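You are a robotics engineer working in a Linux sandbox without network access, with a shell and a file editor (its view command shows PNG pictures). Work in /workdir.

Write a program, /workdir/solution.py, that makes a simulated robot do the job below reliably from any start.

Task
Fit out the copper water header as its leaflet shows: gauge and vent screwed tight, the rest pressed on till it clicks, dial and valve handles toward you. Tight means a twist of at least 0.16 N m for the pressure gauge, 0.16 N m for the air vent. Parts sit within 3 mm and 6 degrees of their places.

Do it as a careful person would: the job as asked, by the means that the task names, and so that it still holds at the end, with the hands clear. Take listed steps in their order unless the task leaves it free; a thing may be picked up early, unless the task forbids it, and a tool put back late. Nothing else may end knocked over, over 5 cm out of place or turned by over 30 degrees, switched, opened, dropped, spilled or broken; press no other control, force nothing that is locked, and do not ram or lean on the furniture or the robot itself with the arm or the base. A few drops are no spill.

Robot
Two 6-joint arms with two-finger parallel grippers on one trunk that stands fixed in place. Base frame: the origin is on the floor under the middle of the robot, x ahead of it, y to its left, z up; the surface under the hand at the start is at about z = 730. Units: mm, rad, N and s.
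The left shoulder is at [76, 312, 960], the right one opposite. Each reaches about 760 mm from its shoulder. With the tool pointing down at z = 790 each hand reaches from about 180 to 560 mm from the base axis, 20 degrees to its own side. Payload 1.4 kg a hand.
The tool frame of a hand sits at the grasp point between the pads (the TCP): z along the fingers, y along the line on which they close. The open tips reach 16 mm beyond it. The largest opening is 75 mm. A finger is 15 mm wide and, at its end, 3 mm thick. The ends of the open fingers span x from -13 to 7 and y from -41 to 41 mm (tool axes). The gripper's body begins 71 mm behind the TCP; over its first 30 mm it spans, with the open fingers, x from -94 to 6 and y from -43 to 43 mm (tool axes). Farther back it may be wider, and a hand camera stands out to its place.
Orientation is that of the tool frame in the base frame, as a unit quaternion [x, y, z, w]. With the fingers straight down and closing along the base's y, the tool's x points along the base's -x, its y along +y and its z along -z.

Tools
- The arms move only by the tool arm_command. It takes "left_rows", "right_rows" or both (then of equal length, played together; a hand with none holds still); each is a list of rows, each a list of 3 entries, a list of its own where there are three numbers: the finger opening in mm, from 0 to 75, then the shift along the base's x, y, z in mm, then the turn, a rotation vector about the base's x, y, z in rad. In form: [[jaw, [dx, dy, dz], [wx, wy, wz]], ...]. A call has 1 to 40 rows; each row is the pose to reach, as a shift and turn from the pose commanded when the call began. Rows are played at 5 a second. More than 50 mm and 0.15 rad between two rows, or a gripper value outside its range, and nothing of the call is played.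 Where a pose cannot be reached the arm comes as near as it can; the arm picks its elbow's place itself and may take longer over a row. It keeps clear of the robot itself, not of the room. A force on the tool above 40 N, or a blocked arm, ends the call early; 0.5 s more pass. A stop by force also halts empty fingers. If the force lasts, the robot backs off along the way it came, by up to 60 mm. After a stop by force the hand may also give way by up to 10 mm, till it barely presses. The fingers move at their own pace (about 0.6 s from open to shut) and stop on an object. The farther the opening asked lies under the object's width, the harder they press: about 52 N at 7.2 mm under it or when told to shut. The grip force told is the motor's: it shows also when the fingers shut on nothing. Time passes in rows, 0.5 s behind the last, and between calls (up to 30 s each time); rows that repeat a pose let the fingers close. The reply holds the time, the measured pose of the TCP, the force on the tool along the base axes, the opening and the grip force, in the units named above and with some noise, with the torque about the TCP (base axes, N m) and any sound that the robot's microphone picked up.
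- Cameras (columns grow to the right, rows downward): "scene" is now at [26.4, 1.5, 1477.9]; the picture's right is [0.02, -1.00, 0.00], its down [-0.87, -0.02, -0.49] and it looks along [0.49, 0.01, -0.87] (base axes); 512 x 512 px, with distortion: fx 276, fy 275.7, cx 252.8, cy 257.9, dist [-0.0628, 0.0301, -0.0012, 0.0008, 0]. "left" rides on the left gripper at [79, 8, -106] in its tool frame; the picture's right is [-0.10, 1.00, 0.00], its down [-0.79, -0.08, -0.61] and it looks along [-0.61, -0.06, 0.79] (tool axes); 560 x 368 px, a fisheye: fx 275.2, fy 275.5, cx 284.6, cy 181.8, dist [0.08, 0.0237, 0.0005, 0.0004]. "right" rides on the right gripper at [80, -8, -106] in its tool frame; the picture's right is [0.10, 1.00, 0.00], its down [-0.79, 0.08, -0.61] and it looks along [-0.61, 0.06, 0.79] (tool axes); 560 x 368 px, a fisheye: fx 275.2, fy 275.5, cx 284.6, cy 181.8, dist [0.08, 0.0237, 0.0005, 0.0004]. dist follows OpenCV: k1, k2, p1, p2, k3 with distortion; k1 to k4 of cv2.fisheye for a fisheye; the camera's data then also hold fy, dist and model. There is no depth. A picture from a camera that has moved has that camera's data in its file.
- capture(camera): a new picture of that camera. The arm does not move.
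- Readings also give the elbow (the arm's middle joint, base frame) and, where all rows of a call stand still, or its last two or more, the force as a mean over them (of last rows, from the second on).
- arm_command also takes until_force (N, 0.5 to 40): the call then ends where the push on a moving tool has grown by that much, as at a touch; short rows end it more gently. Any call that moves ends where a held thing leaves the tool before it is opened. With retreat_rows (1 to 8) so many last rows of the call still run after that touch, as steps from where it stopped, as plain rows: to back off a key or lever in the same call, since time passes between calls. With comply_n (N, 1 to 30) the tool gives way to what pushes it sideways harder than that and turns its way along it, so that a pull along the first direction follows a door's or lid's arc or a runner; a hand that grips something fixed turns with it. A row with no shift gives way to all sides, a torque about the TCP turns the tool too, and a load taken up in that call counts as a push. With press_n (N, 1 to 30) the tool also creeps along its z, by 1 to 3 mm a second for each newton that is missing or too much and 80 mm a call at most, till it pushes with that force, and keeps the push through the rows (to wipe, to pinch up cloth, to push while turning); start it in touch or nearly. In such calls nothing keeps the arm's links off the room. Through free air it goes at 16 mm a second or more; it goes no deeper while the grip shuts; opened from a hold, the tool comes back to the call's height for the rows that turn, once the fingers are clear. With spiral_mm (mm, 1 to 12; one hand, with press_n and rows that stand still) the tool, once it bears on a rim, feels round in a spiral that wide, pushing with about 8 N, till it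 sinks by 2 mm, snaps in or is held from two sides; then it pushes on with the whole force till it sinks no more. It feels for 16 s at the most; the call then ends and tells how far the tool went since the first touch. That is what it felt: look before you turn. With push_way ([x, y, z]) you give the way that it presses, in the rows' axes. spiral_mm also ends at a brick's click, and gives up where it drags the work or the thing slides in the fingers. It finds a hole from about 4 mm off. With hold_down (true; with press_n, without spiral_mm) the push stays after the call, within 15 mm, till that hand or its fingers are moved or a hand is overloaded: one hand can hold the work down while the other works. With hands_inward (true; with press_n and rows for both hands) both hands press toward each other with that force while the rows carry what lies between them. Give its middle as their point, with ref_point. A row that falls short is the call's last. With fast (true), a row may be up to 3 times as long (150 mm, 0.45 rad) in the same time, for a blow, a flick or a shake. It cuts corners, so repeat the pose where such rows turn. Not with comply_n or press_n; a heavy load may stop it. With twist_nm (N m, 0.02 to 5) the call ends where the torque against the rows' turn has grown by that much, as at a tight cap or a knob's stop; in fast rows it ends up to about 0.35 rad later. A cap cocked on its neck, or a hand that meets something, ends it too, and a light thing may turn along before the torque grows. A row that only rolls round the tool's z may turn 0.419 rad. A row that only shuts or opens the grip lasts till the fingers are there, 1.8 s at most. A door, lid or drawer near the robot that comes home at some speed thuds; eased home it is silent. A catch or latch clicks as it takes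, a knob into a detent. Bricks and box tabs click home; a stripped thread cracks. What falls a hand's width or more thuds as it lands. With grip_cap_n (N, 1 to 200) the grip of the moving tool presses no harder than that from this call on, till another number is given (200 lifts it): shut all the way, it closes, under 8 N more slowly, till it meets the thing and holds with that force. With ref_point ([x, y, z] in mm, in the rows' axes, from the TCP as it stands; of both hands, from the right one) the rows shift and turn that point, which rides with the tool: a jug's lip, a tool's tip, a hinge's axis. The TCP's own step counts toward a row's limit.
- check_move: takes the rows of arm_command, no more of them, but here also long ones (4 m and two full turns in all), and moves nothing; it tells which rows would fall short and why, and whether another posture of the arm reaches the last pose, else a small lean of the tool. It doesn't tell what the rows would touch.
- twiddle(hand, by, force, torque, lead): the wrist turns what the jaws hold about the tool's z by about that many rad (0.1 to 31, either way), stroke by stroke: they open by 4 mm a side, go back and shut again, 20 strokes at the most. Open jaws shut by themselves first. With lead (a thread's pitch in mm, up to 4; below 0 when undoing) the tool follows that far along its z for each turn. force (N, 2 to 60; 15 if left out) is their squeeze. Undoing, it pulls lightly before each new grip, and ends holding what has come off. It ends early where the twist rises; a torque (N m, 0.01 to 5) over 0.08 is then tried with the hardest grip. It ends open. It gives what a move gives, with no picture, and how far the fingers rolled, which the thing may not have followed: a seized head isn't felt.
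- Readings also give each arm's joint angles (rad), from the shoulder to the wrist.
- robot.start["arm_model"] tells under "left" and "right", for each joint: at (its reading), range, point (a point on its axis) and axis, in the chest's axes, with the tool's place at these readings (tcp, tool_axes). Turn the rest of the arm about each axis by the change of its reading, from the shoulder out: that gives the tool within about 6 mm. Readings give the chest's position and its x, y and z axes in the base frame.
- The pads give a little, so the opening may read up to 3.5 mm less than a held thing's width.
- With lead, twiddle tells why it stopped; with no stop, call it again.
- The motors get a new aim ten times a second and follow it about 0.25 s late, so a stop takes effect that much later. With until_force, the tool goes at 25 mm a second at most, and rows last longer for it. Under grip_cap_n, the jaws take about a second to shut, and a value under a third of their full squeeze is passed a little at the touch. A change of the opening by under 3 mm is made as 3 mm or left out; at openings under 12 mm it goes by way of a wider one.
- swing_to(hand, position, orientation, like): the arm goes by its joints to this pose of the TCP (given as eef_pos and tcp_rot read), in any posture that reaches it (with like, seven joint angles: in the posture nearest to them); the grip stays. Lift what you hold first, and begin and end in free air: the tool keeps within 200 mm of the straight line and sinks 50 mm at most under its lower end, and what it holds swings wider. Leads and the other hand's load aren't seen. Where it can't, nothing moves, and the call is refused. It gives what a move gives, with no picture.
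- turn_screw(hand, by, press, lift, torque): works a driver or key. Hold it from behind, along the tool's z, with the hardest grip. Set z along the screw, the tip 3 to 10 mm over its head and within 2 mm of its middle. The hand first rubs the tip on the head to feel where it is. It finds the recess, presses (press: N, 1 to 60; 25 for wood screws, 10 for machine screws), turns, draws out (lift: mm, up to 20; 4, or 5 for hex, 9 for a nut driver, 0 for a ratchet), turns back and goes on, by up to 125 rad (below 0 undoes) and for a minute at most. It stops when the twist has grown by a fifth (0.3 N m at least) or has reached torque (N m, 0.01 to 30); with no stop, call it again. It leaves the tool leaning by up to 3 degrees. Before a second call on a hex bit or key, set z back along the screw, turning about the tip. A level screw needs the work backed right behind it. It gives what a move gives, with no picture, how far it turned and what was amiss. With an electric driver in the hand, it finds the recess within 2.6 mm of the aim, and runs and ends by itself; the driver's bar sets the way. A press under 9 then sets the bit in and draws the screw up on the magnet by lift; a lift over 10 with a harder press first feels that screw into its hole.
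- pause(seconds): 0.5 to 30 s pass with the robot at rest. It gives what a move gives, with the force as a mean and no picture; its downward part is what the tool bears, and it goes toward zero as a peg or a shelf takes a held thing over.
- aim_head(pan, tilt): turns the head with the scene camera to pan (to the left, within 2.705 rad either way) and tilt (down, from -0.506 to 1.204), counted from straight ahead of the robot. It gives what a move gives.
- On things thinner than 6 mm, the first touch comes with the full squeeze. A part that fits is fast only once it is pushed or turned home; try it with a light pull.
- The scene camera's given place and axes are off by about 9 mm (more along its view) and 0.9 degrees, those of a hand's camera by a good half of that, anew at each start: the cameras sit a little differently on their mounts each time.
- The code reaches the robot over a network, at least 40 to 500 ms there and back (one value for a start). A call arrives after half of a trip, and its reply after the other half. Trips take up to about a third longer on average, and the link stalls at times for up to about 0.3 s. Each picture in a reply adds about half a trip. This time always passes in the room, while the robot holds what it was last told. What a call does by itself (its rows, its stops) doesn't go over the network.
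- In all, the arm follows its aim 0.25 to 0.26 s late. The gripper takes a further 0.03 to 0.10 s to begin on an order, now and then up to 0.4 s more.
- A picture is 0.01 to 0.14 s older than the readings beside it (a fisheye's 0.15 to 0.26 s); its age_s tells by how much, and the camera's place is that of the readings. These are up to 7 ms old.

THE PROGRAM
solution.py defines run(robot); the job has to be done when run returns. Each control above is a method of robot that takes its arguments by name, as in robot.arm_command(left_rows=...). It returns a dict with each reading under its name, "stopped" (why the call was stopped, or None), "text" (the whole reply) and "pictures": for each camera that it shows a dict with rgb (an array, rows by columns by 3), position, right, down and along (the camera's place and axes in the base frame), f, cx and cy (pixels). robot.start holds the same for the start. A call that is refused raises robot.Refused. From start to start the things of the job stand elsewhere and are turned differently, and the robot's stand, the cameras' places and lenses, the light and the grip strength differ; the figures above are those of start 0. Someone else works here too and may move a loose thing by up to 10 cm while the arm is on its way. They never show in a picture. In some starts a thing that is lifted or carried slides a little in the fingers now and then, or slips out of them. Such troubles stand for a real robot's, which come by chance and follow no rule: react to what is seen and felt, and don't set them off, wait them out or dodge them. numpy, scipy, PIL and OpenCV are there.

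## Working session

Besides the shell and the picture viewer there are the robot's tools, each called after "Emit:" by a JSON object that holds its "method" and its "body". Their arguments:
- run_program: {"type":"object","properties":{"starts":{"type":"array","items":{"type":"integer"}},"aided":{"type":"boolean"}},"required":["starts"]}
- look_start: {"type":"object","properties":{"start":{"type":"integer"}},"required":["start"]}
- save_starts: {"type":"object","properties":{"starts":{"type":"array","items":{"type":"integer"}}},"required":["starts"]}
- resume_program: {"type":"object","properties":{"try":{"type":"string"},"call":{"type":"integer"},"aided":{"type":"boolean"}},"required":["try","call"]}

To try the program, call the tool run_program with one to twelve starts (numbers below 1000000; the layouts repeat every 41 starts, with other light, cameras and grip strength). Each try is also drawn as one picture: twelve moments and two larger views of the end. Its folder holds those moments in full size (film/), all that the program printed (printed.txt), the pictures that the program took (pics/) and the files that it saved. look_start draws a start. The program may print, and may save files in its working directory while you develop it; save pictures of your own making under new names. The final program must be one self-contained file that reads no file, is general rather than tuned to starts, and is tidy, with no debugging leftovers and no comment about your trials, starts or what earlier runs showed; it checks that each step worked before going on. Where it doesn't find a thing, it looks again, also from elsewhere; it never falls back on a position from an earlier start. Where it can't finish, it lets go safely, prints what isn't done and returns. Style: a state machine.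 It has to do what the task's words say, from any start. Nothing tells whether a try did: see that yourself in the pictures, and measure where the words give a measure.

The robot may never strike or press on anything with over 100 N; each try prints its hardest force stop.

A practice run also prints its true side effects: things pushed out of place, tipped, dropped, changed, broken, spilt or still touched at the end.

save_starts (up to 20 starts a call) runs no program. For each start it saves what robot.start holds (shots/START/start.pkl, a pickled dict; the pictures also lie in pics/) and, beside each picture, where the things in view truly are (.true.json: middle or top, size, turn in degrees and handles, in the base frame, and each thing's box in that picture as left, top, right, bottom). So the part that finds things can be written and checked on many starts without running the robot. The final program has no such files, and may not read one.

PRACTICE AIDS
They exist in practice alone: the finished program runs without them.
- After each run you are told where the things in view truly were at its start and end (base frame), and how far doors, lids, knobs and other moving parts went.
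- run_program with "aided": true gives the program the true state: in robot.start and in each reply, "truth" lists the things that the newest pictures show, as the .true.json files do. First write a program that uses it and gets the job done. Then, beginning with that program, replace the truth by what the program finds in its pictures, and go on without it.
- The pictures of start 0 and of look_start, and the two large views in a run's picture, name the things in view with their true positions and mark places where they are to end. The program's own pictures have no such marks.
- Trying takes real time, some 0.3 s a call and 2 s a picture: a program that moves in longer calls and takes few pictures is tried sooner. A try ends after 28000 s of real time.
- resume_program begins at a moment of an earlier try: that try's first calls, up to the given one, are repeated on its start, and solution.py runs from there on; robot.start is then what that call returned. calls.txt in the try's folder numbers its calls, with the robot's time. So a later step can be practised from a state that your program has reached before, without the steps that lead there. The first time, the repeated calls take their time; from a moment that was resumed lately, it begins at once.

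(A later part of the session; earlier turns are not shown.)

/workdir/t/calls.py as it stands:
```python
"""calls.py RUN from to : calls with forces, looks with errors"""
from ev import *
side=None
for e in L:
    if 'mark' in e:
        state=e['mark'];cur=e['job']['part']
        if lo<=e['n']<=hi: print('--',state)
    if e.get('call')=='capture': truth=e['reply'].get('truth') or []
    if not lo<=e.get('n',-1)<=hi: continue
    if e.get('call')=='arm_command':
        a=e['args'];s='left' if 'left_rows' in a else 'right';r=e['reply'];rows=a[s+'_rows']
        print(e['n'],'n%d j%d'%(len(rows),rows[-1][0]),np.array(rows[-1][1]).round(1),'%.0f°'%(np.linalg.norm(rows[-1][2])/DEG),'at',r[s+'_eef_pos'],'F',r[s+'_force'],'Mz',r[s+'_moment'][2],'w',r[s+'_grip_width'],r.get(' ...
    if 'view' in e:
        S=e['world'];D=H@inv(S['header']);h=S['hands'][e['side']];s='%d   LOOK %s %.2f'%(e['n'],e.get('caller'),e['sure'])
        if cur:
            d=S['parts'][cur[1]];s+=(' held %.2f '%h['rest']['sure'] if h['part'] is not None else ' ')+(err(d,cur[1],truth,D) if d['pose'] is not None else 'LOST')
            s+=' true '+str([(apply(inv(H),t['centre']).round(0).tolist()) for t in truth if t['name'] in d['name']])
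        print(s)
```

```bash
cd /workdir && ./py t/calls.py 049_start276 50 125 | cut -c1-220
```

```text
50   LOOK pick 0.91 held 0.66 [ 0.05  0.93 -0.63] tilt 89.7/90.0 yaw -0.8 foot 27 true [[-106.0, 79.0, 38.0]]
-- CARRY
51 n38 j0 [-51.2  70.9  38.9] 145° at [249.4, 63.8, 820.8] F [-2.1, -2.2, 0.5] Mz 0.0 w 46.9  
52 n3 j0 [ 0.6  1.2 -0.3] 4° at [250.1, 65.3, 821.2] F [-2.2, -1.3, 0.9] Mz 0.04 w 46.9  
53   LOOK watch_load 0.96 held 0.74 [-1.33  1.13 -0.67] tilt 0.4/1.0 yaw 0.1 foot 28 true [[-163.0, 139.0, 66.0]]
-- PUT_DOWN
54 n4 j0 [ -0.7  -0.1 -22.8] 1° at [250.0, 66.0, 797.9] F [3.1, 1.2, -1.9] Mz 0.05 w 46.9  
55 n2 j0 [ 0. -0. -5.] 0° at [249.5, 66.2, 792.5] F [1.3, -0.2, -0.7] Mz 0.02 w 46.9  
56 n2 j0 [-0.   0.  -2.3] 0° at [249.3, 66.4, 792.0] F [-2.3, 0.0, 2.3] Mz 0.03 w 46.9  
57 n2 j0 [ 0.1 -0.2 -2.3] 0° at [249.2, 66.4, 791.7] F [-0.8, -1.0, 3.6] Mz 0.02 w 46.9  
58 n2 j60 [0. 0. 0.] 0° at [248.8, 66.4, 792.2] F [-0.2, 0.1, -0.6] Mz 0.0 w 60.9  
59 n5 j60 [ 12.3 -12.3  41.3] 0° at [262.0, 54.8, 829.6] F [-1.4, 0.6, -1.1] Mz 0.01 w 60.9  
60   LOOK let_go 0.94 [-1.47  0.86 -1.21] tilt 0.6/0.0 yaw 0.7 foot 0 true [[-163.0, 140.0, 38.0]]
-- CHOOSE
-- SEEK
61 n33 j60 [-221.4 -599.2  189.2] 73° at [40.7, -546.8, 1021.1] F [-0.6, -1.2, 1.2] Mz 0.0 w 60.9  
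62 n24 j75 [ 270.1 -453.8 -108.9] 135° at [311.9, 91.8, 909.9] F [-1.9, 1.6, -0.7] Mz -0.02 w 74.9  
63   LOOK look_at 0.98 LOST true [[-116.0, 193.0, 11.0]]
64 n7 j75 [-36.3  29.5 -66.8] 29° at [274.7, 121.3, 843.7] F [1.6, -1.5, -0.2] Mz 0.01 w 74.9  
65   LOOK look_at 0.90 LOST true [[-116.0, 193.0, 11.0]]
-- CHOOSE
-- SEEK
66 n7 j75 [ 91.8  81.9 103.4] 29° at [366.5, 201.6, 946.0] F [-2.5, 1.0, -1.5] Mz 0.03 w 74.9  
67   LOOK look_at 0.93 LOST true [[-45.0, 285.0, 51.0]]
68 n18 j75 [ -8.5 -45.4 -81.4] 99° at [358.2, 156.8, 864.6] F [-0.1, 1.1, 0.7] Mz 0.02 w 74.9  
69   LOOK look_at 0.96 LOST true [[-45.0, 285.0, 51.0]]
-- CHOOSE
-- PICK
70 n11 j35 [-103.   -71.   -32.5] 53° at [256.1, 87.3, 832.7] F [0.2, -0.5, -0.5] Mz 0.01 w 35.0  
71   LOOK follow 0.95 [-0.51 -0.83 -1.49] tilt 0.2/0.0 yaw 0.3 foot 0 true [[-163.0, 140.0, 38.0]]
72 n4 j35 [ -4.3  -8.  -29.4] 1° at [251.4, 78.5, 803.5] F [0.6, 1.2, 0.2] Mz 0.0 w 35.0  
73   LOOK follow 0.90 [-0.83 -0.67 -1.32] tilt 0.2/0.0 yaw -0.0 foot 0 true [[-163.0, 140.0, 38.0]]
74 n3 j35 [ -2.1  -1.6 -15.7] 1° at [248.6, 78.3, 787.6] F [0.3, 0.9, 1.3] Mz -0.04 w 35.0  
75 n2 j35 [ 1.  -1.4  0.4] 0° at [248.9, 76.1, 787.5] F [-0.3, 1.9, 0.3] Mz -0.04 w 35.0  
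76 n2 j0 [ 0. -0.  0.] 0° at [249.3, 75.8, 787.6] F [-2.2, -0.4, -0.3] Mz 0.01 w 21.3  
77 n5 j0 [-0.   0.3 30. ] 0° at [249.0, 76.6, 817.8] F [0.1, 0.3, -2.1] Mz 0.02 w 21.3  
78   LOOK pick 0.85 held 0.73 [-0.    0.24 -0.53] tilt 0.8/1.0 yaw 0.2 foot 30 true [[-164.0, 140.0, 67.0]]
-- CARRY
79 n16 j0 [161.5  46.6  56.5] 45° at [410.8, 123.5, 874.3] F [-2.0, 1.0, -1.0] Mz 0.01 w 21.3  
80   LOOK watch_load 0.94 held 0.81 [0.87 2.41 0.09] tilt 1.1/4.0 yaw -0.6 foot 84 true [[-1.0, 189.0, 124.0]]
-- SET_ON
81 n4 j0 [  0.1  -1.2 -17.8] 2° at [409.8, 122.2, 856.1] F [1.2, -0.7, -1.4] Mz -0.02 w 21.3  
82 n2 j0 [1.  0.3 0.7] 0° at [411.3, 122.0, 856.5] F [1.4, -1.8, -0.9] Mz 0.01 w 21.3  
83   LOOK watch_load 0.93 held 0.80 [-0.05  2.6   0.37] tilt 0.2/5.0 yaw -1.0 foot 66 true [[0.0, 186.0, 106.0]]
84 n2 j0 [0.1 1.3 0.2] 0° at [411.9, 122.9, 856.6] F [0.3, -0.1, -1.7] Mz 0.03 w 21.3  
85   LOOK watch_load 0.90 held 0.78 [0.3  2.26 0.35] tilt 0.6/5.0 yaw -0.4 foot 66 true [[0.0, 187.0, 106.0]]
86 n2 j0 [-0.3  0.5  0.2] 1° at [411.5, 123.3, 856.8] F [-2.2, 1.2, -1.1] Mz 0.07 w 21.3  
87   LOOK watch_load 0.95 held 0.84 [0.36 2.67 0.88] tilt 0.4/5.0 yaw -0.4 foot 67 true [[0.0, 188.0, 106.0]]
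88 n2 j0 [-0.4 -0.5 -0.5] 1° at [410.5, 123.4, 855.2] F [2.0, -0.9, 0.0] Mz -0.04 w 21.3  
89 n2 j0 [ 0.5 -0.6  1.3] 0° at [410.9, 122.6, 856.7] F [0.5, -1.3, -1.4] Mz 0.03 w 21.3  
90   LOOK watch_load 0.87 held 0.79 [0.31 2.28 0.42] tilt 0.5/5.0 yaw -0.5 foot 66 true [[0.0, 188.0, 106.0]]
91 n2 j0 [ 0.   0.  -3.3] 0° at [411.7, 122.7, 855.8] F [-0.2, -0.2, -0.1] Mz 0.02 w 21.3  
92 n2 j0 [-0.6 -0.  -3.3] 0° at [411.2, 123.5, 853.5] F [1.9, -0.1, 3.2] Mz -0.03 w 21.3  
93 n2 j0 [-0.2 -0.6 -3.3] 0° at [410.5, 122.5, 852.8] F [-0.2, 0.6, 10.9] Mz -0.07 w 21.3  
94 n25 j0 [-0.  0.  0.] 0° at [410.5, 122.7, 852.8] F [0.3, 0.7, 9.3] Mz 0.03 w 21.3  
95   LOOK start_thread 0.89 held 0.67 [0.56 2.26 0.8 ] tilt 1.1/5.0 yaw 0.2 foot 64 true [[0.0, 188.0, 103.0]]
96 n2 j0 [0.4 0.5 6.3] 1° at [412.1, 123.2, 855.4] F [1.7, 0.0, -0.5] Mz -0.05 w 21.3  
97 n3 j0 [-0.  0.  5.] 0° at [412.2, 123.8, 858.4] F [3.7, -1.2, -1.3] Mz 0.0 w 21.3  
98   LOOK watch_load 0.92 held 0.70 [ 0.61  2.28 -0.65] tilt 1.1/5.0 yaw -0.0 foot 68 true [[0.0, 188.0, 108.0]]
99 n2 j0 [-0.3 -2.  -0.6] 1° at [410.9, 121.2, 859.3] F [-3.0, 1.5, -0.7] Mz -0.02 w 21.3  
100 n2 j0 [ 0.7  0.5 -1.6] 0° at [412.4, 121.3, 857.5] F [-1.2, -0.9, -0.6] Mz 0.02 w 21.3  
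101 n2 j0 [-1.   0.4  0.1] 0° at [411.0, 122.1, 856.8] F [2.5, -1.7, -2.0] Mz 0.01 w 21.3  
102 n2 j0 [ 0.3 -0.4  0.7] 0° at [411.1, 121.9, 857.5] F [0.2, -0.3, -1.6] Mz 0.02 w 21.3  
103   LOOK watch_load 0.91 held 0.83 [-0.04  2.33  0.24] tilt 0.9/4.0 yaw -0.4 foot 67 true [[0.0, 187.0, 107.0]]
104 n2 j0 [-0.1 -0.6 -0.9] 1° at [410.5, 120.8, 856.6] F [1.5, -0.2, -1.0] Mz 0.0 w 21.3  
105   LOOK watch_load 0.94 held 0.83 [0.24 2.39 0.73] tilt 0.1/5.0 yaw -0.2 foot 66 true [[-1.0, 186.0, 106.0]]
106 n2 j0 [ 0.8  0.1 -0.2] 0° at [411.2, 121.2, 857.0] F [-2.2, 0.5, -1.9] Mz 0.01 w 21.3  
107   LOOK watch_load 0.95 held 0.80 [-0.13  3.11  1.18] tilt 0.1/5.0 yaw -0.2 foot 67 true [[0.0, 185.0, 106.0]]
108 n2 j0 [ 0.   0.  -3.3] 0° at [411.4, 121.0, 855.1] F [-0.5, -0.5, 0.5] Mz -0.01 w 21.3  
109 n2 j0 [-0.2  0.1 -3.3] 0° at [411.2, 120.7, 853.7] F [1.0, 0.6, 5.0] Mz -0.04 w 21.3  
110 n2 j0 [-0.1  0.4 -3.3] 0° at [411.0, 121.0, 853.0] F [1.0, 0.1, 12.0] Mz -0.03 w 21.3  
111 n25 j0 [ 0. -0.  0.] 0° at [410.8, 120.3, 852.7] F [1.6, 0.0, 13.6] Mz -0.05 w 21.3  
112   LOOK start_thread 0.89 held 0.71 [0.71 2.63 0.14] tilt 1.2/5.0 yaw -0.1 foot 64 true [[0.0, 185.0, 104.0]]
113 n2 j0 [-0.1 -1.1  6.3] 0° at [411.4, 120.1, 854.5] F [-3.0, 0.8, -0.7] Mz 0.02 w 21.3  
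114 n3 j0 [-0.  0.  5.] 0° at [411.3, 119.6, 857.4] F [-1.0, 0.1, -1.6] Mz -0.04 w 21.3  
115   LOOK watch_load 0.93 held 0.78 [0.31 2.13 0.  ] tilt 0.8/5.0 yaw -0.4 foot 67 true [[0.0, 185.0, 107.0]]
116 n2 j0 [-0.5  4.1 -0.5] 1° at [410.7, 123.4, 857.4] F [1.4, -1.2, -1.4] Mz 0.02 w 21.3  
117   LOOK watch_load 0.95 held 0.83 [0.32 2.21 0.36] tilt 0.2/5.0 yaw -0.3 foot 67 true [[-1.0, 188.0, 107.0]]
118 n2 j0 [ 0.7  1.3 -0.9] 0° at [410.7, 126.2, 856.4] F [1.6, -1.4, -0.4] Mz 0.01 w 21.3  
119 n2 j0 [ 0.6 -1.6  0.2] 0° at [412.1, 124.3, 856.7] F [-2.1, 1.6, -1.1] Mz -0.03 w 21.3  
120 n2 j0 [-0.9  0.3 -0. ] 0° at [410.7, 125.0, 856.2] F [2.1, -0.1, -0.9] Mz -0.03 w 21.3  
121 n2 j0 [ 0.5 -0.5  0.5] 0° at [411.2, 124.0, 857.5] F [-1.7, 0.9, -0.6] Mz 0.02 w 21.3  
122   LOOK watch_load 0.92 held 0.76 [0.47 2.19 0.83] tilt 0.9/5.0 yaw -0.4 foot 68 true [[0.0, 189.0, 107.0]]
123 n2 j0 [-0.3  0.1 -1.1] 1° at [411.0, 124.3, 856.7] F [-1.0, 1.4, -0.2] Mz 0.04 w 21.3  
124   LOOK watch_load 0.94 held 0.84 [0.31 2.21 1.03] tilt 0.2/4.0 yaw -0.0 foot 67 true [[0.0, 190.0, 106.0]]
125 n2 j0 [-0.3 -0.6 -0.6] 0° at [411.0, 124.2, 856.7] F [-0.4, 0.7, -0.4] Mz 0.03 w 21.3  
```

```bash
cd /workdir && head -40 t/bv.py t/pp.py t/at.py t/sl.py t/bench.py t/bsum.py; cat src/f_fitting.py
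```

```text
==> t/bv.py <==
"""bv.py RUN cols zoom half n... : redone looks, cropped round the part: raw + painted with overlay"""
from bench import *
Workplace.find=lambda *a,**k:False
_lose=Part.lose;Part.lose=lambda p:None
cols,sc,half=int(sys.argv[2]),int(sys.argv[3]),int(sys.argv[4]);ns=list(map(int,sys.argv[5:]));ims=[]
for c in cases(sys.argv[1]):
    if c['n'] not in ns: continue
    W,hand,part,v=redo(c);rgb=W.robot.p['rgb'];scene=W.scene()+[part]*bool(hand.part);m=np.clip(v.pixels(part.centre).astype(int),half,v.lens.size-half)
    _,_,px,nr,lb=v.contour(scene,[part]);off,su=v.edges(px,nr,lb,2)
    print(c['n'],part.name,'agree',np.round(v.agreement(scene,part),2),'support',np.round(support(v,scene,part),2))
    for im in (rgb,paint(v.shares)):
        im=cv2.resize(im,None,fx=sc,fy=sc,interpolation=cv2.INTER_CUBIC);q=np.rint((px+.5)*sc-.5).astype(int)
        for (x,y),s in zip(q,su): im[y:y+2,x:x+2]=(0,255,0) if s>.25 else (255,0,255)
        im=np.ascontiguousarray(im[(m[1]-half)*sc:(m[1]+half)*sc,(m[0]-half)*sc:(m[0]+half)*sc][::-1,::-1]);cv2.putText(im,str(c['n']),(5,20),0,.7,(0,255,255),2);ims.append(im)
montage(ims,cols,'a',False)

==> t/pp.py <==
"""pp.py RUN cols scale n... : raw and painted pictures side by side"""
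from lib import *
L=reclog(sys.argv[1]);cols,sc=int(sys.argv[2]),float(sys.argv[3]);ns=list(map(int,sys.argv[4:]));ims=[]
for e in L:
    if e.get('call')=='capture' and e['n'] in ns:
        rgb=pic_of(e)['rgb']
        for im in (rgb,paint(material_shares(rgb))):
            im=np.ascontiguousarray(cv2.resize(im,None,fx=sc,fy=sc,interpolation=cv2.INTER_AREA)[::-1,::-1]);cv2.putText(im,str(e['n']),(5,20),0,.7,(0,255,255),2);ims.append(im)
montage(ims,cols,'a',False)

==> t/at.py <==
"""at.py cols half spec... : spec = RUN:name:from:to[:max] ; raw and painted crops round a thing's true place"""
from lib import *
cols,half=int(sys.argv[1]),int(sys.argv[2]);ims=[]
for spec in sys.argv[3:]:
    run,name,a,b,*mx=spec.split(':');L=reclog(run);st=int(rundir(run).split('start')[1]);H=header_from_truth(start_truth(st));got=[]
    for k in looks(L):
        if not int(a)<=k['n']<=int(b) or k['view'] is None: continue
        ts=[t for t in k['e']['reply'].get('truth') or [] if name in t['name']]
        if not ts: continue
        p=pic_of(k['e']);v=Cam(p,k['view']);c=apply(k['after']['header']@inv(H),ts[0]['centre']);px=v.pixels(c)
        if not v.lens.inside(px,5): continue
        got.append((np.linalg.norm(c-v.eye),k['n'],p['rgb'],px))
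    if mx: got=sorted(sorted(got,key=lambda g:g[0])[:int(mx[0])],key=lambda g:g[1])
    for d,n,rgb,px in got:
        for im in (rgb,paint(material_shares(rgb))):
            im=cv2.getRectSubPix(im,(2*half,2*half),(float(px[0]),float(px[1])));im=np.ascontiguousarray(cv2.resize(im,(190,190),interpolation=cv2.INTER_CUBIC)[::-1,::-1]);cv2.putText(im,'%d:%d %d'%(st,n,d),(2,12),0,.45,(0,255,255),1);ims.append(im)
montage(ims,cols,'a',False)

==> t/sl.py <==
"""sl.py RUN... : looks in which the wide in-hand search was accepted, or the held part is badly off"""
from bench import *
for run in sys.argv[1:]:
    prev=None
    for c in cases(run):
        e=c['old'];S=e['world'];h=S['hands'][c['side']];b=c['cap']['before']['hands'][c['side']]
        if h['part'] is None or b['part'] is None: prev=None;continue
        i=h['part'] if isinstance(h['part'],int) else c['cur'];p=P[i];D=c['H']@inv(S['header']);truth=c['cap']['reply'].get('truth') or []
        tool=S['parts'][i]['pose']@h['rest']['grasp']
        new=errors(p,D@S['parts'][i]['pose'],truth);old=errors(p,D@tool@inv(b['rest']['grasp']),truth)
        if new is None: continue
        moved=np.linalg.norm(rotvec_of(inv(h['rest']['grasp'])@b['rest']['grasp']))/DEG
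        wide=moved>3 or np.linalg.norm(new[:3]-old[:3])>2.5
        bad=np.linalg.norm(new[:3])>4.5 or abs(new[3])>4
        if wide or (bad and not prev): print(run[9:],c['n'],c['caller'],p.name,'WIDE' if wide else 'bad','v%.2f h%.2f'%(e['sure'],h['rest']['sure']),'old',old.round(0),'new',new.round(0),'%.0f°'%moved)
        prev=bad

==> t/bench.py <==
"""bench.py out.pkl step RUN... : looks redone offline, errors against the truth"""
from lib import *
P=kit()
def errors(p,T,truth):
    ts=[t for t in truth if is_part(t) and t['name'] in p.name]
    if not ts or T is None: return None
    c=[(apply(T,[5,0,32] if p.kind.name=='valve' else [0,0,t['size'][2]/2])-np.array(t['centre']),t) for t in ts];e,t=min(c,key=lambda c:np.linalg.norm(c[0]))
    tl=angle_between(T[:3,2],EZ)/DEG;tl=min(tl,180-tl) if p.kind.name=='pipe' else tl;tt=min(t['tilt'],180-t['tilt']) if p.kind.name=='pipe' else t['tilt']
    return np.array([*e,tl-tt,0 if p.kind.round else wrap(heading(T[:3,1])-t['yaw']*DEG)/DEG*(abs(T[2,1])<.8)])
def cases(run):
    st=int(rundir(run).split('start')[1]);L=reclog(run);H=header_from_truth(start_truth(st));taken=None
    for e in L:
        if 'mark' in e:
            state=e['mark'];cur=e['job']['part']
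            if state=='PICK': taken=None
        if e.get('call')=='capture': cap=e
        if 'view' in e and cap['before']['header'] is not None:
            h=cap['before']['hands'][e['side']]
            if h['part'] is not None and taken is None: taken=h['rest']['taken']
            yield dict(run=run,n=e['n'],state=state,cur=cur and cur[1],cap=cap,caller=e.get('caller'),side=e['side'],taken=taken,H=H,L=L,old=e)
def redo(c,fresh=True):
    W=world_of(c['L'],c['cap']['before']);W.robot.p=pic_of(c['cap']);hand=W.hands[c['side']]
    for h in W.hands.values(): h.arm.error[:]=h.arm.error
    for p in W.parts:
        if p.pose is not None: p.pose=rigid(p.pose)
    if hand.part:
        hand.taken=rigid(c['taken']);hand.grasp=hand.taken if fresh else rigid(hand.grasp)
    part=W.parts[c['cur']] if c['cur'] is not None else None
    v=W.look(hand,part if c['caller'] in('follow','let_go') else None,c['caller'] in('press','straighten','start_thread'));return W,hand,part,v
if __name__=='__main__':
    out=[];Workplace.find=lambda *a,**k:False
    for run in sys.argv[3:]:
        for c in list(cases(run))[::int(sys.argv[2])]:
            if c['state'] in('SURVEY','SEEK','INSPECT') or c['cur'] is None or not eval(os.environ.get('IF','1')): continue
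            W,hand,part,v=redo(c);D=c['H']@inv(W.header.pose);e=errors(part,None if part.pose is None else D@part.pose,c['cap']['reply'].get('truth') or [])
            r=dict(run=run,n=c['n'],kind=part.kind.name,name=part.name,caller=c['caller'],held=bool(hand.part),seated=part.seated,vsure=v.sure,lost=part.pose is None,e=e,T=part.pose,eye=v.eye)
            r['sure']=hand.sure if hand.part else 0 if part.pose is None else support(v,W.scene(),part)[0];r['wide']=bool(hand.part) and not np.allclose(hand.taken,rigid(c['taken']))
            out.append(r)
    pickle.dump(out,open(sys.argv[1],'wb'))

==> t/bsum.py <==
from lib import *
R=[r for f in sys.argv[1:] for r in pickle.load(open(f,'rb'))]
print('view sure pct',np.percentile([r['vsure'] for r in R],[2,10,50]),'lost',[(r['run'][4:],r['n']) for r in R if r['lost']])
for key in sorted({(r['held'],bool(r['seated']),r['kind']) for r in R}):
    G=[r for r in R if (r['held'],bool(r['seated']),r['kind'])==key and r['e'] is not None]
    if not G: continue
    E=np.array([r['e'] for r in G]);print('%-5s %-6s %-5s n%3d'%('held'*key[0],'seated'*key[1],key[2],len(G)),'mean',E.mean(0).round(1),'sd',E.std(0).round(1),'max',np.abs(E).max(0).round(1),'sure',np.percentile([r['sure'] for r in G],[0,10,50]),'wide',sum(r['wide'] for r in G))
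if 'V' in os.environ:
  for r in R:
    if r['e'] is not None and (np.abs(r['e'])>[2.5,2.5,3,3,2.8]).any(): print(r['run'],r['n'],r['name'],r['caller'],'held'*r['held'],'wide'*r['wide'],r['e'].round(1),'%.2f %.2f'%(r['vsure'],r['sure']))
# --------------------------------------------------------------------------
# Fitting shapes to pictures
# --------------------------------------------------------------------------

def lookup(maps, pixels, channels):
    """Bilinear values, from 0 to 1, of 8-bit maps (rows, columns, channels) at pixels."""
    h, w = maps.shape[:2]
    u, v = np.clip(pixels[..., 0], 0, w - 1.001), np.clip(pixels[..., 1], 0, h - 1.001)
    i, j = v.astype(int), u.astype(int)
    a, b = v - i, u - j
    return ((1 - a) * ((1 - b) * maps[i, j, channels] + b * maps[i, j + 1, channels])
            + a * ((1 - b) * maps[i + 1, j, channels] + b * maps[i + 1, j + 1, channels])) / 255


class View:
    """A picture: each pixel's share of each material, and the pose of the camera that took it.

    Riders are things that move with the camera, posed in its frame; it turns about its pivot when refined."""

    ACROSS = np.array([-2.5, -1.5, -0.4, 0.4, 1.5, 2.5])

    def __init__(self, picture, T, spread=None, pivot=(0, 0, 0)):
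        self.lens, self.shares = Lens(picture), material_shares(picture["rgb"])
        self.pose, self.spread, self.pivot, self.riders = T, spread, pivot, []
        self.expect(None)

    @property
    def eye(self):
        return self.pose[:3, 3]

    @property
    def centre(self):
        return apply(self.pose, self.pivot)

    def pixels(self, points):
        return self.lens.pixels((points - self.eye) @ self.pose[:3, :3])

    def rays(self, pixels):
        return self.lens.rays(pixels) @ self.pose[:3, :3].T

    def on_level(self, pixels, z):
        rays = self.rays(pixels)
        return self.eye + rays * ((z - self.eye[2]) / np.minimum(rays[..., 2:], -1e-3))

    def cast(self, scene, rays):
        return cast(list(scene) + [Thing(r.shape, self.pose @ r.pose) for r in self.riders], self.eye, rays)

    def expect(self, scene):
        """From now on, what this scene (or nothing) hides or explains gets no vote."""
        self._votes, self._bar = {}, (255 - self.shares[..., ROBOT]) // 5 * 2
        self._depth = np.full(self._bar.shape, 1e4, np.float16)
        if scene is not None:
            depth, material = (a.repeat(2, 0).repeat(2, 1) for a in self.render(scene, 2)[1:3])
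            (h, w), kit = self._bar.shape, np.where(material > ROBOT, material, ROBOT)[..., None]
            known = np.take_along_axis(self.shares, kit[:h, :w], 2)[..., 0] * (material[:h, :w] > ROBOT)
            self._bar, self._depth = np.maximum(self._bar, known), np.minimum(depth[:h, :w] + 8, self._depth)

    def votes(self, points, materials, blur):
        """How much the picture speaks for (+) or against (-) these materials at points in the camera's frame."""
        far = np.sqrt(np.einsum("...i,...i->...", points, points))
        blur = int(np.clip(np.rint(2 * np.log2(blur * self.lens.focal[0] / far.ravel()[::7].mean())), -2, 7))
        if blur not in self._votes:
            votes = cv2.GaussianBlur(self.shares.astype(np.int16) - self._bar[..., None], (0, 0), 2 ** (blur / 2))
            self._votes[blur] = (votes >> 1).astype(np.int8)
        pixels = self.lens.pixels(points)
        u, v = (np.clip(pixels[..., i] + 0.5, 0, self.lens.size[i] - 1).astype(int) for i in (0, 1))
        seen = (np.abs(u - pixels[..., 0]) + np.abs(v - pixels[..., 1]) < 1.5) & (far < self._depth[v, u])
        return self._votes[blur][v, u, materials] * (seen / np.float32(127)), seen, far

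    def match(self, shape, poses, step, blur):
        """For many poses of a shape, the votes summed over the area (mm2) that it would show."""
        points, normals, materials = shape.surface(step)
        sums = []
        for T in np.array_split(inv(self.pose) @ poses, len(poses) * len(points) // 60000 + 1):
            R = np.swapaxes(T[:, :3, :3], 1, 2).astype(np.float32)
            p, n = points.astype(np.float32) @ R + T[:, None, :3, 3].astype(np.float32), normals.astype(np.float32) @ R
            votes, _, far = self.votes(p, materials, blur)
            sums.append((votes * np.maximum(-np.einsum("ijk,ijk->ij", p, n), 0) / far).sum(1))
        return np.concatenate(sums) * step ** 2

    def render(self, scene, stride=1, window=None):
        """Pixels, and the depth, material and index of what the scene shows there."""
        low, high = window if window is not None else ((0, 0), self.lens.size)
        pixels = np.stack(np.meshgrid(np.arange(low[0], high[0], stride), np.arange(low[1], high[1], stride)), -1)
        seen = self.cast(scene, self.rays(pixels.reshape(-1, 2)))
        return (pixels, *(a.reshape(pixels.shape[:2]) for a in seen))

    def agreement(self, scene, thing):
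        """The share of a thing's visible pixels that show its material, and the area (mm2) that they cover."""
        px = self.pixels(apply(thing.pose, thing.shape.surface(6)[0]))
        low, high = np.maximum(px.min(0) - 4, 0).astype(int), np.minimum(px.max(0) + 5, self.lens.size).astype(int)
        if (high <= low).any():
            return 0.0, 0.0
        stride = 1 + int((high - low).max() / 100)
        pixels, depth, material, index = self.render(scene, stride, (low, high))
        own = index == scene.index(thing)
        shares = self.shares[pixels[own][:, 1], pixels[own][:, 0]] / 255
        free = 1 - shares[:, ROBOT]
        area = (free * (depth[own] * stride / self.lens.focal[0]) ** 2).sum()
        return shares[np.arange(len(shares)), material[own]].sum() / (free.sum() + 1e-6), area

    def contour(self, scene, things):
        """Where the things' materials should change: points, owners, pixels, normals and the materials across."""
        points, tangents, owners = [], [], []
        for i, thing in enumerate(things):
            eye = apply(inv(thing.pose), self.eye)
            pixel = np.linalg.norm(thing.shape.centres - eye, axis=1).mean() / self.lens.focal[0]
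            p, t = thing.shape.outline(eye, (2 + thing.shape.radius / 150) * pixel)
            points.append(apply(thing.pose, p))
            tangents.append(t @ thing.pose[:3, :3].T)
            owners.append(np.full(len(p), i))
        points, tangents, owners = map(np.concatenate, (points, tangents, owners))
        k = np.flatnonzero(self.lens.inside(self.pixels(points), 4))
        k = k[self.cast(scene, unit(points[k] - self.eye))[0] > np.linalg.norm(points[k] - self.eye, axis=1) - 1.5]
        pixels = self.pixels(points[k])
        normals = unit(self.pixels(points[k] + 0.2 * tangents[k]) - pixels)[:, ::-1] * [1, -1]
        across = pixels[:, None] + normals[:, None] * self.ACROSS[:, None]
        labels = self.cast(scene, self.rays(across.reshape(-1, 2)))[1].reshape(len(k), len(self.ACROSS))
        keep = labels[:, 2] != labels[:, 3]
        return points[k[keep]], owners[k[keep]], pixels[keep], normals[keep], labels[keep]

    def edges(self, pixels, normals, labels, reach):
        """How far along their normals the picture has the contour points' edges, and how surely."""
        steps = np.arange(-reach - 2.5, reach + 3)
        line = pixels[:, None] + normals[:, None] * steps[:, None]
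        own = np.where(labels[:, 2] >= 0, labels[:, 2], labels[:, 3])
        robot = lookup(self.shares, line, ROBOT) * (labels != ROBOT).all(1)[:, None]

        def share(label):
            material = np.where(label >= 0, label, own)[:, None]
            value = lookup(self.shares, line, material)
            return np.where(label[:, None] >= 0, value + robot * (material == BLACK), np.clip(1 - robot - value, 0, 1))

        profile = [share(labels[:, k]) for k in range(6)]
        shifts = np.arange(-reach, reach + 1)
        both = [sum(profile[k][:, k:k + len(shifts)] for k in half) / 3 for half in ((0, 1, 2), (3, 4, 5))]
        score = both[0] * both[1] * self.lens.inside(line[:, 2:2 + len(shifts)], 2)
        best = np.argmax(score * np.exp(-0.5 * (shifts / (1.2 * reach)) ** 2), 1)
        rows = np.arange(len(pixels))
        near = rows[:, None], best[:, None] + np.arange(1, 5)
        before, after = profile[2][near], profile[3][near]
        thick = (labels[:, 1] == labels[:, 2]) & (labels[:, 3] == labels[:, 4])
        ramp = before / (before + after + 1e-6)
        offset = shifts[best] + np.where(thick, ramp.sum(1) - 2, ramp[:, 1:3].sum(1) - 1)
        return offset, np.clip(2 * score[rows, best] - 0.5, 0, 1) * np.where(thick, 1, 0.4)


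def support(view, scene, thing):
    """The share of a thing's visible contour that lies on an edge of the picture, and that contour's length."""
    _, _, pixels, normals, labels = view.contour(scene, [thing])
    offset, sure = view.edges(pixels, normals, labels, 2)
    clear = (labels[:, 1] == labels[:, 2]) & (labels[:, 3] == labels[:, 4]) & (labels != ROBOT).all(1)
    clear &= lookup(view.shares, pixels, ROBOT) < 0.2
    return (np.minimum(2 * sure, 1) * (np.abs(offset) < 1.5))[clear].sum() / (clear.sum() + 1), clear.sum()


def refine(views, scene, free, reaches=(5, 3, 2, 2), expected=None):
    """Moves the free things and views till the contours lie on the pictures' edges; gives their new spreads.

    Each is drawn toward its expected pose (the present one, if left out) as its spread says."""
    expected = expected or [f.pose for f in free]
    prior = block_diag(*(np.linalg.inv(f.spread) for f in free))
    for reach in reaches:
        rows, offsets, weights = [], [], []
        for view in views:
            things = [t for t in scene if t in free or (view in free and t.spread is not None)]
            points, owners, pixels, normals, labels = view.contour(scene, things)
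            offset, sure = view.edges(pixels, normals, labels, reach)
            slope = np.stack([((view.pixels(points + 0.1 * e) - pixels) * normals).sum(1) / 0.1 for e in np.eye(3)], 1)
            J = np.zeros((len(points), len(free), 6))
            for i, f in enumerate(free):
                if f is view or f in things:
                    sign = -1 if f is view else (owners == things.index(f))[:, None]
                    J[:, i] = sign * np.hstack([slope, np.cross(points - f.centre, slope)])
            rows.append(J.reshape(len(points), len(prior)))
            offsets.append(offset)
            weights.append(sure)
        J, r, w = map(np.concatenate, (rows, offsets, weights))
        off = np.concatenate([difference(f.pose, T, apply(T @ inv(f.pose), f.centre)) for f, T in zip(free, expected)])
        step = np.zeros(len(prior))
        for scale in (reach, reach / 2, max(reach / 4, 0.7), max(reach / 6, 0.5)):
            weighted = J.T * (0.5 * w / (1 + ((r - J @ step) / scale) ** 2) ** 2)
            information = weighted @ J + prior
            step = np.linalg.solve(information, weighted @ r - prior @ off)
        for f, move in zip(free, step.reshape(-1, 6)):
            f.pose = rigid(nudge(move[:3], move[3:], f.centre) @ f.pose)
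    spread = np.linalg.inv(information)
    return [spread[i:i + 6, i:i + 6] for i in range(0, len(prior), 6)]


def search(score, T, centre, spread, count=160, rounds=5, pull=0.0):
    """Cross-entropy search round the pose T: the pose with the best score(poses, round), and that score."""
    rng, root = np.random.default_rng(0), np.linalg.cholesky(spread)
    best = mean = np.zeros(6)
    shape = np.eye(6)
    for k in range(rounds):
        tries = np.vstack([best, mean, mean + rng.normal(size=(count, 6)) @ shape.T])
        moves = tries @ root.T
        poses = nudge(moves[:, :3], moves[:, 3:], centre) @ T
        values = score(poses, k) - pull * (tries ** 2).sum(1)
        elite = tries[np.argsort(-values)[:max(8, count // 10)]]
        best, mean = elite[0], elite.mean(0)
        shape = np.linalg.cholesky(0.7 * np.cov(elite.T) + 0.3 * shape @ shape.T)
    return poses[values.argmax()], values.max()
```

```bash
cd /workdir && ./py t/bv.py 049_start276 4 3 75 78 87 117 211
```

```text
78 pressure gauge agree [   0.97 1044.93] support [  0.73 117.  ]
87 pressure gauge agree [   0.95 1126.88] support [  0.84 161.  ]
117 pressure gauge agree [   0.96 1125.05] support [  0.84 161.  ]
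```

View /workdir/v/a.png

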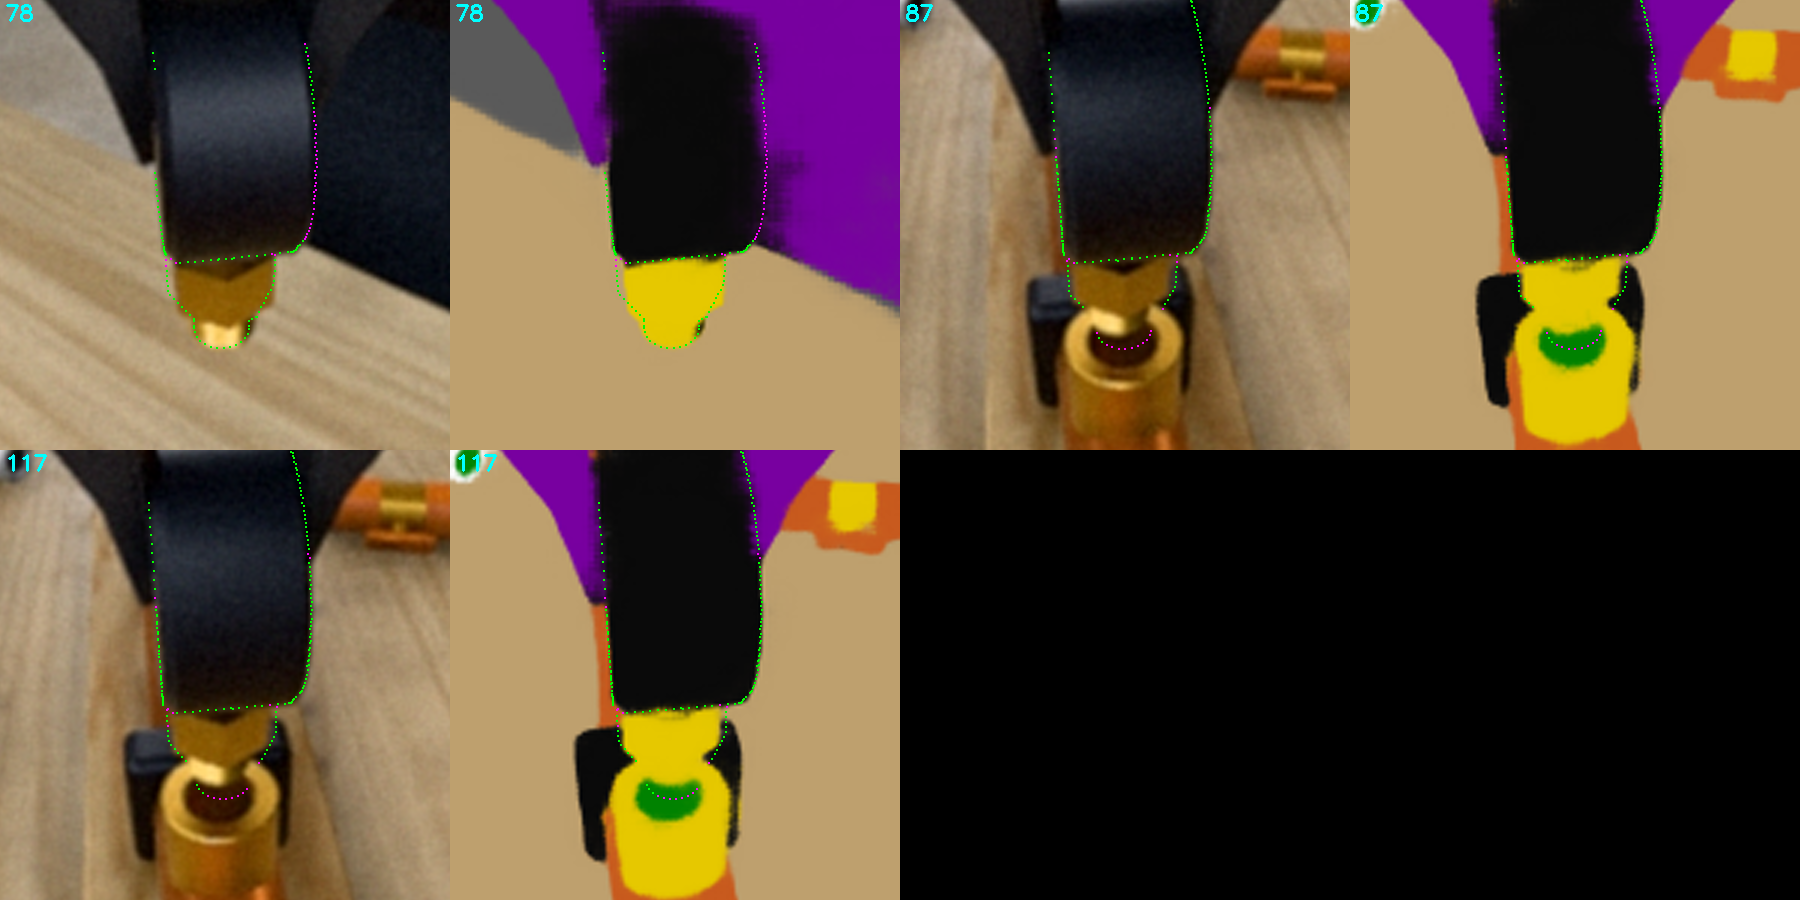

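```bash
cd /workdir && R=$(ls runs | grep -E '^04[89]'); ./py t/sl.py $R 2>&1 | cut -c1-170; cat t/fp.py
```

```text
251 34 pick orange valve WIDE v0.92 h0.65 old [ 1. -0. -1. -0.  0.] new [-0.  0. -1. -3.  0.] 3°
253 529 watch_load white valve WIDE v0.91 h0.87 old [-0.  1.  1. -1. -1.] new [ 1.  3. -1.  2.  4.] 7°
254 193 watch_load air vent WIDE v0.93 h0.98 old [ 1. -0.  1.  4.  0.] new [ 1. -2.  0.  1.  0.] 6°
262 776 watch_load blue valve WIDE v0.99 h0.87 old [ 1.  0.  0. -1. -1.] new [ 2.  2.  0. -1.  1.] 4°
265 212 watch_load air vent WIDE v0.95 h0.99 old [ -3.   3.   5. -12.   0.] new [-0.  1.  2. -0.  0.] 12°
268 696 pick white pipe WIDE v0.98 h0.69 old [ 1. -0.  0. -0.  0.] new [-7.  0.  1. 20.  0.] 22°
268 698 watch_load white pipe WIDE v0.93 h0.81 old [ -3.   5.  -2. -21.   0.] new [ 2. -3.  3. -8.  0.] 14°
268 868 straighten white pipe bad v0.97 h0.89 old [-1.  2.  1.  4.  0.] new [-2.  2.  1.  4.  0.] 0°
270 533 watch_load white valve WIDE v0.94 h0.92 old [-1.  0.  0. -0.  1.] new [-0.  3.  1.  2.  1.] 4°
270 583 watch_load blue valve WIDE v0.93 h0.90 old [ 0. -0. -0. -1.  1.] new [ 0.  1. -0.  1.  4.] 4°
270 637 watch_load red valve WIDE v0.88 h0.90 old [-0.  1. -0. -1.  0.] new [-0.  2.  0.  0.  2.] 4°
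247 221 pick pressure gauge WIDE v0.85 h0.80 old [ 5. -1.  3.  4.  0.] new [ 1.  0.  0.  6. -0.] 27°
256 908 pick orange valve WIDE v0.87 h0.67 old [  -7.   -1.    5.   -1. -179.] new [  -7.   -1.   -2.  -15. -172.] 15°
256 968 watch_load white valve WIDE v0.97 h0.95 old [-0. -0.  0.  0.  0.] new [ 1.  3. -0.  4.  5.] 7°
256 1318 straighten white pipe bad v0.40 h0.70 old [-4. -4.  2. -0.  0.] new [-4. -4.  3.  0.  0.] 0°
276 83 watch_load pressure gauge bad v0.93 h0.80 old [-0.  3.  0. -5. -1.] new [-0.  3.  0. -5. -1.] 0°
276 105 watch_load pressure gauge bad v0.94 h0.83 old [ 0.  2.  1. -5. -0.] new [ 0.  2.  1. -5. -0.] 0°
276 115 watch_load pressure gauge bad v0.93 h0.78 old [ 0.  2.  0. -4. -0.] new [ 0.  2.  0. -4. -0.] 1°
276 129 watch_load pressure gauge bad v0.94 h0.83 old [ 1.  2.  1. -5. -0.] new [ 1.  2.  1. -5. -0.] 0°
276 175 watch_load pressure gauge bad v0.90 h0.76 old [ 0.  3.  1. -5. -1.] new [ 0.  3.  1. -5. -0.] 1°
276 190 watch_load pressure gauge bad v0.93 h0.79 old [ 0.  3.  1. -5. -1.] new [ 0.  2.  1. -5. -1.] 0°
276 201 recover pressure gauge bad v0.92 h0.78 old [ 0.  2.  0. -4. -0.] new [ 0.  2.  0. -4. -0.] 1°
276 209 watch_load pressure gauge bad v0.91 h0.83 old [ 0.  3.  1. -5. -1.] new [ 0.  2.  1. -5. -1.] 0°
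276 221 watch_load pressure gauge bad v0.94 h0.86 old [-0.  3.  1. -5. -0.] new [-0.  3.  1. -5. -0.] 0°
276 235 watch_load pressure gauge bad v0.93 h0.87 old [ 1.  3.  1. -5. -0.] new [ 1.  3.  1. -5. -0.] 0°
276 243 start_thread pressure gauge bad v0.92 h0.83 old [-0.  2.  1. -5. -1.] new [-0.  2.  1. -4. -0.] 1°
276 274 start_thread pressure gauge bad v0.93 h0.89 old [ 0.  2.  0. -4. -0.] new [ 0.  2.  0. -4. -0.] 1°
276 283 watch_load pressure gauge bad v0.90 h0.65 old [-0.  3.  3. -7. -0.] new [-0.  4.  2. -6. -1.] 1°
276 314 watch_load pressure gauge WIDE v0.94 h0.40 old [ -5.   3.   6. -11.  -1.] new [ -3.   1.   9. -11.  -1.] 2°
276 420 watch_load air vent WIDE v0.91 h0.73 old [-1. -0.  2. -1.  0.] new [-1. -0. -0. -1.  0.] 0°
279 86 pick red valve WIDE v0.96 h0.62 old [-0.  4. -3. -1.  0.] new [-1.  4. -1. -1.  0.] 3°
279 88 watch_load red valve WIDE v0.98 h0.81 old [ 0. -2.  4. -1. -3.] new [ 2. -0.  5.  0.  1.] 5°
279 669 watch_load blue valve WIDE v0.99 h0.94 old [ 0. -1.  1. -0.  1.] new [2. 2. 1. 1. 2.] 5°
280 479 watch_load white valve WIDE v0.88 h0.80 old [-1.  1. -0. -1. -0.] new [ 1.  3.  0.  0. -1.] 3°
280 498 watch_load white valve WIDE v0.97 h0.92 old [ 1. -1. -1. -1.  4.] new [ 1. -0. -1. -0.  0.] 4°
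280 745 straighten white pipe WIDE v0.92 h0.83 old [ 0.  0. -0.  0.  0.] new [-1.  0.  1.  8.  0.] 10°
281 727 pick white valve WIDE v0.56 h0.24 old [ 0.  2. -0.  1. -0.] new [ 1.  2.  0.  0. -0.] 4°
281 730 watch_load white valve WIDE v0.83 h0.33 old [ 2. -2. -1. -0. -0.] new [ 1. -2. -1.  1. -0.] 4°
282 460 watch_load orange valve WIDE v0.99 h0.95 old [ 1.  0. -1. -1. -4.] new [ 1.  0. -1. -1. -1.] 3°
282 504 watch_load white valve WIDE v0.92 h0.86 old [ 0.  1. -0. -1.  1.] new [ 1.  3. -0.  1.  1.] 4°
282 620 watch_load blue valve WIDE v0.98 h0.96 old [ 1. -0.  0. -1. -5.] new [-0. -1.  0. -0. -1.] 4°
283 240 watch_load air vent WIDE v0.95 h0.85 old [-1.  0.  4. -1.  0.] new [-2. -0.  1. -0.  0.] 1°
285 577 pick blue valve WIDE v0.85 h0.67 old [-0.  0. -1. -1.  0.] new [ 0.  2. -3. -7.  0.] 5°
"""fp.py RUN... : parts that the world has at a wrong pose for some looks (against the newest truth), and losses"""
from bench import *
for run in sys.argv[1:]:
    st=int(rundir(run).split('start')[1]);L=reclog(run);H=header_from_truth(start_truth(st));known={};out=[];was={};prev=None;lost=[]
    for t in start_truth(st): known.setdefault(t['name'],[]).append(t)
    for e in L:
        if e.get('call')=='capture':
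            tr=[t for t in e['reply'].get('truth') or [] if is_part(t)]
            for nm in set(t['name'] for t in tr):
                ts=[t for t in tr if t['name']==nm];old=known.get(nm,[])
                if nm=='stop cap' and len(ts)==1 and len(old)==2: ts.append(max(old,key=lambda o:np.linalg.norm(np.array(o['centre'])-ts[0]['centre'])))
                known[nm]=ts
        if 'world' not in e or e['world']['header'] is None: continue
        S=e['world'];D=H@inv(S['header']);held=[h['part'] for h in S['hands'].values()]
        for i,(p,d) in enumerate(zip(P,S['parts'])):
            if i in held: continue
            er=None if d['pose'] is None else errors(p,D@d['pose'],sum(known.values(),[]));s='lost' if er is None else 'bad' if np.linalg.norm(er[:3])>8 or abs(er[3])>15 or abs(er[4])>20 else 'ok'
            if s!=was.get(i,'lost'):
                if s!='ok' or i in was: out.append('%d %s %s'%(e['n'],p.name.replace('pressure ','').replace(' stop',''),s)+(str(er.round(0).astype(int).tolist()).replace(' ','') if s=='bad' else ''))
                was[i]=s
    print(run[9:],'; '.join(out))
```

```bash
cd /workdir && R=$(ls runs | grep -E '^04[89]'); ./py t/fp.py $R 2>&1 | cut -c1-170 | head -150
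```

```text
251 51 red valve lost; 67 red valve ok; 79 red pipe lost; 94 red pipe ok; 459 blue valve lost; 494 blue valve ok; 506 red pipe lost; 522 red pipe ok; 531 blue valve lost;
253 53 air vent lost; 68 air vent ok; 79 red pipe lost; 111 red pipe ok; 390 white valve lost; 428 white valve ok; 486 white valve lost; 495 white valve ok; 768 red pipe 
254 209 white valve lost; 225 white valve ok
255 35 blue valve lost; 48 blue valve ok; 59 blue valve lost; 75 blue valve ok; 481 white valve lost; 486 white valve ok; 741 red pipe lost; 771 red pipe ok
257 345 orange valve lost; 367 orange valve ok; 427 blue valve lost; 440 blue valve ok
258 35 white pipe lost; 35 blue pipe lost; 52 white pipe ok; 56 blue pipe ok; 203 white valve lost; 219 white valve ok; 390 blue valve lost; 415 blue valve ok; 490 blue p
259 370 blue valve lost; 391 blue valve ok; 474 blue pipe lost; 486 blue pipe ok; 632 white pipe lost; 632 blue pipe lost; 649 white pipe ok; 653 blue pipe ok; 731 red pi
262 33 air vent lost; 47 air vent ok; 437 red valve lost; 461 red valve ok; 722 red valve lost; 749 red valve ok; 796 red valve lost; 825 red valve ok; 920 red pipe lost;
263 295 air vent lost; 324 air vent ok; 700 red valve lost; 726 red valve ok; 755 red valve lost; 781 red valve ok; 959 red pipe lost; 997 red pipe ok
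265 52 orange valve lost; 71 orange valve ok; 217 blue valve lost; 230 blue valve ok; 238 blue valve lost; 254 blue valve ok; 629 red valve lost; 634 red valve ok; 771 re
268 430 white valve lost; 441 white valve ok; 597 white pipe lost; 611 white pipe ok; 696 red pipe lost; 796 red pipe ok
270 53 blue pipe lost; 70 blue pipe ok
247 209 gauge lost; 213 gauge ok; 223 orange pipe lost; 223 red pipe lost; 229 gauge lost; 235 gauge ok; 239 orange pipe ok; 243 red pipe ok; 250 gauge lost; 255 gauge ok
256 33 orange valve lost; 47 orange valve ok; 55 blue valve lost; 69 blue valve ok; 301 orange valve lost; 357 orange valve ok; 561 orange valve lost; 584 orange valve ba
267 185 air vent lost; 190 air vent ok; 369 white pipe lost; 393 white pipe ok; 466 blue valve lost; 498 blue valve ok; 523 blue pipe lost; 534 blue pipe ok; 595 red valv
273 52 outer cap lost; 52 white valve lost; 68 outer cap ok; 74 white valve ok; 86 orange valve lost; 88 red valve lost; 120 orange valve ok; 124 red valve ok; 478 white 
274 77 orange valve lost; 94 orange valve ok; 557 red valve lost; 576 red valve ok; 796 red pipe lost; 833 red pipe ok; 841 red pipe lost; 871 red pipe ok
276 46 white pipe lost; 50 red valve lost; 65 red valve ok; 69 white pipe ok; 326 gauge lost; 333 gauge bad[-1,1,-8,6,38]; 347 gauge ok; 380 air vent lost; 387 air vent o
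279 55 inner cap lost; 55 white valve lost; 72 inner cap ok; 76 white valve ok; 80 gauge lost; 99 gauge ok; 112 outer cap lost; 129 outer cap ok; 687 blue valve lost; 694
280 355 white pipe lost; 390 white pipe ok
281 61 red pipe lost; 85 red pipe ok; 943 orange pipe lost; 948 orange pipe ok; 967 orange pipe bad[0,0,10,-12,0]; 975 orange pipe lost; 982 orange pipe ok; 1052 red pipe
282 221 white valve lost; 234 white valve ok; 432 blue pipe lost; 447 blue pipe ok; 458 white valve lost; 489 white valve ok; 501 white pipe lost; 515 white pipe ok; 573 
283 54 inner cap lost; 56 blue valve lost; 76 inner cap ok; 81 blue valve ok; 357 white pipe lost; 390 white pipe ok; 398 inner cap lost; 403 inner cap ok; 411 inner cap 
285 71 red pipe lost; 99 red pipe ok; 521 red valve lost; 550 red valve ok; 734 red pipe lost; 764 red pipe ok; 772 red pipe lost; 799 red pipe ok
```

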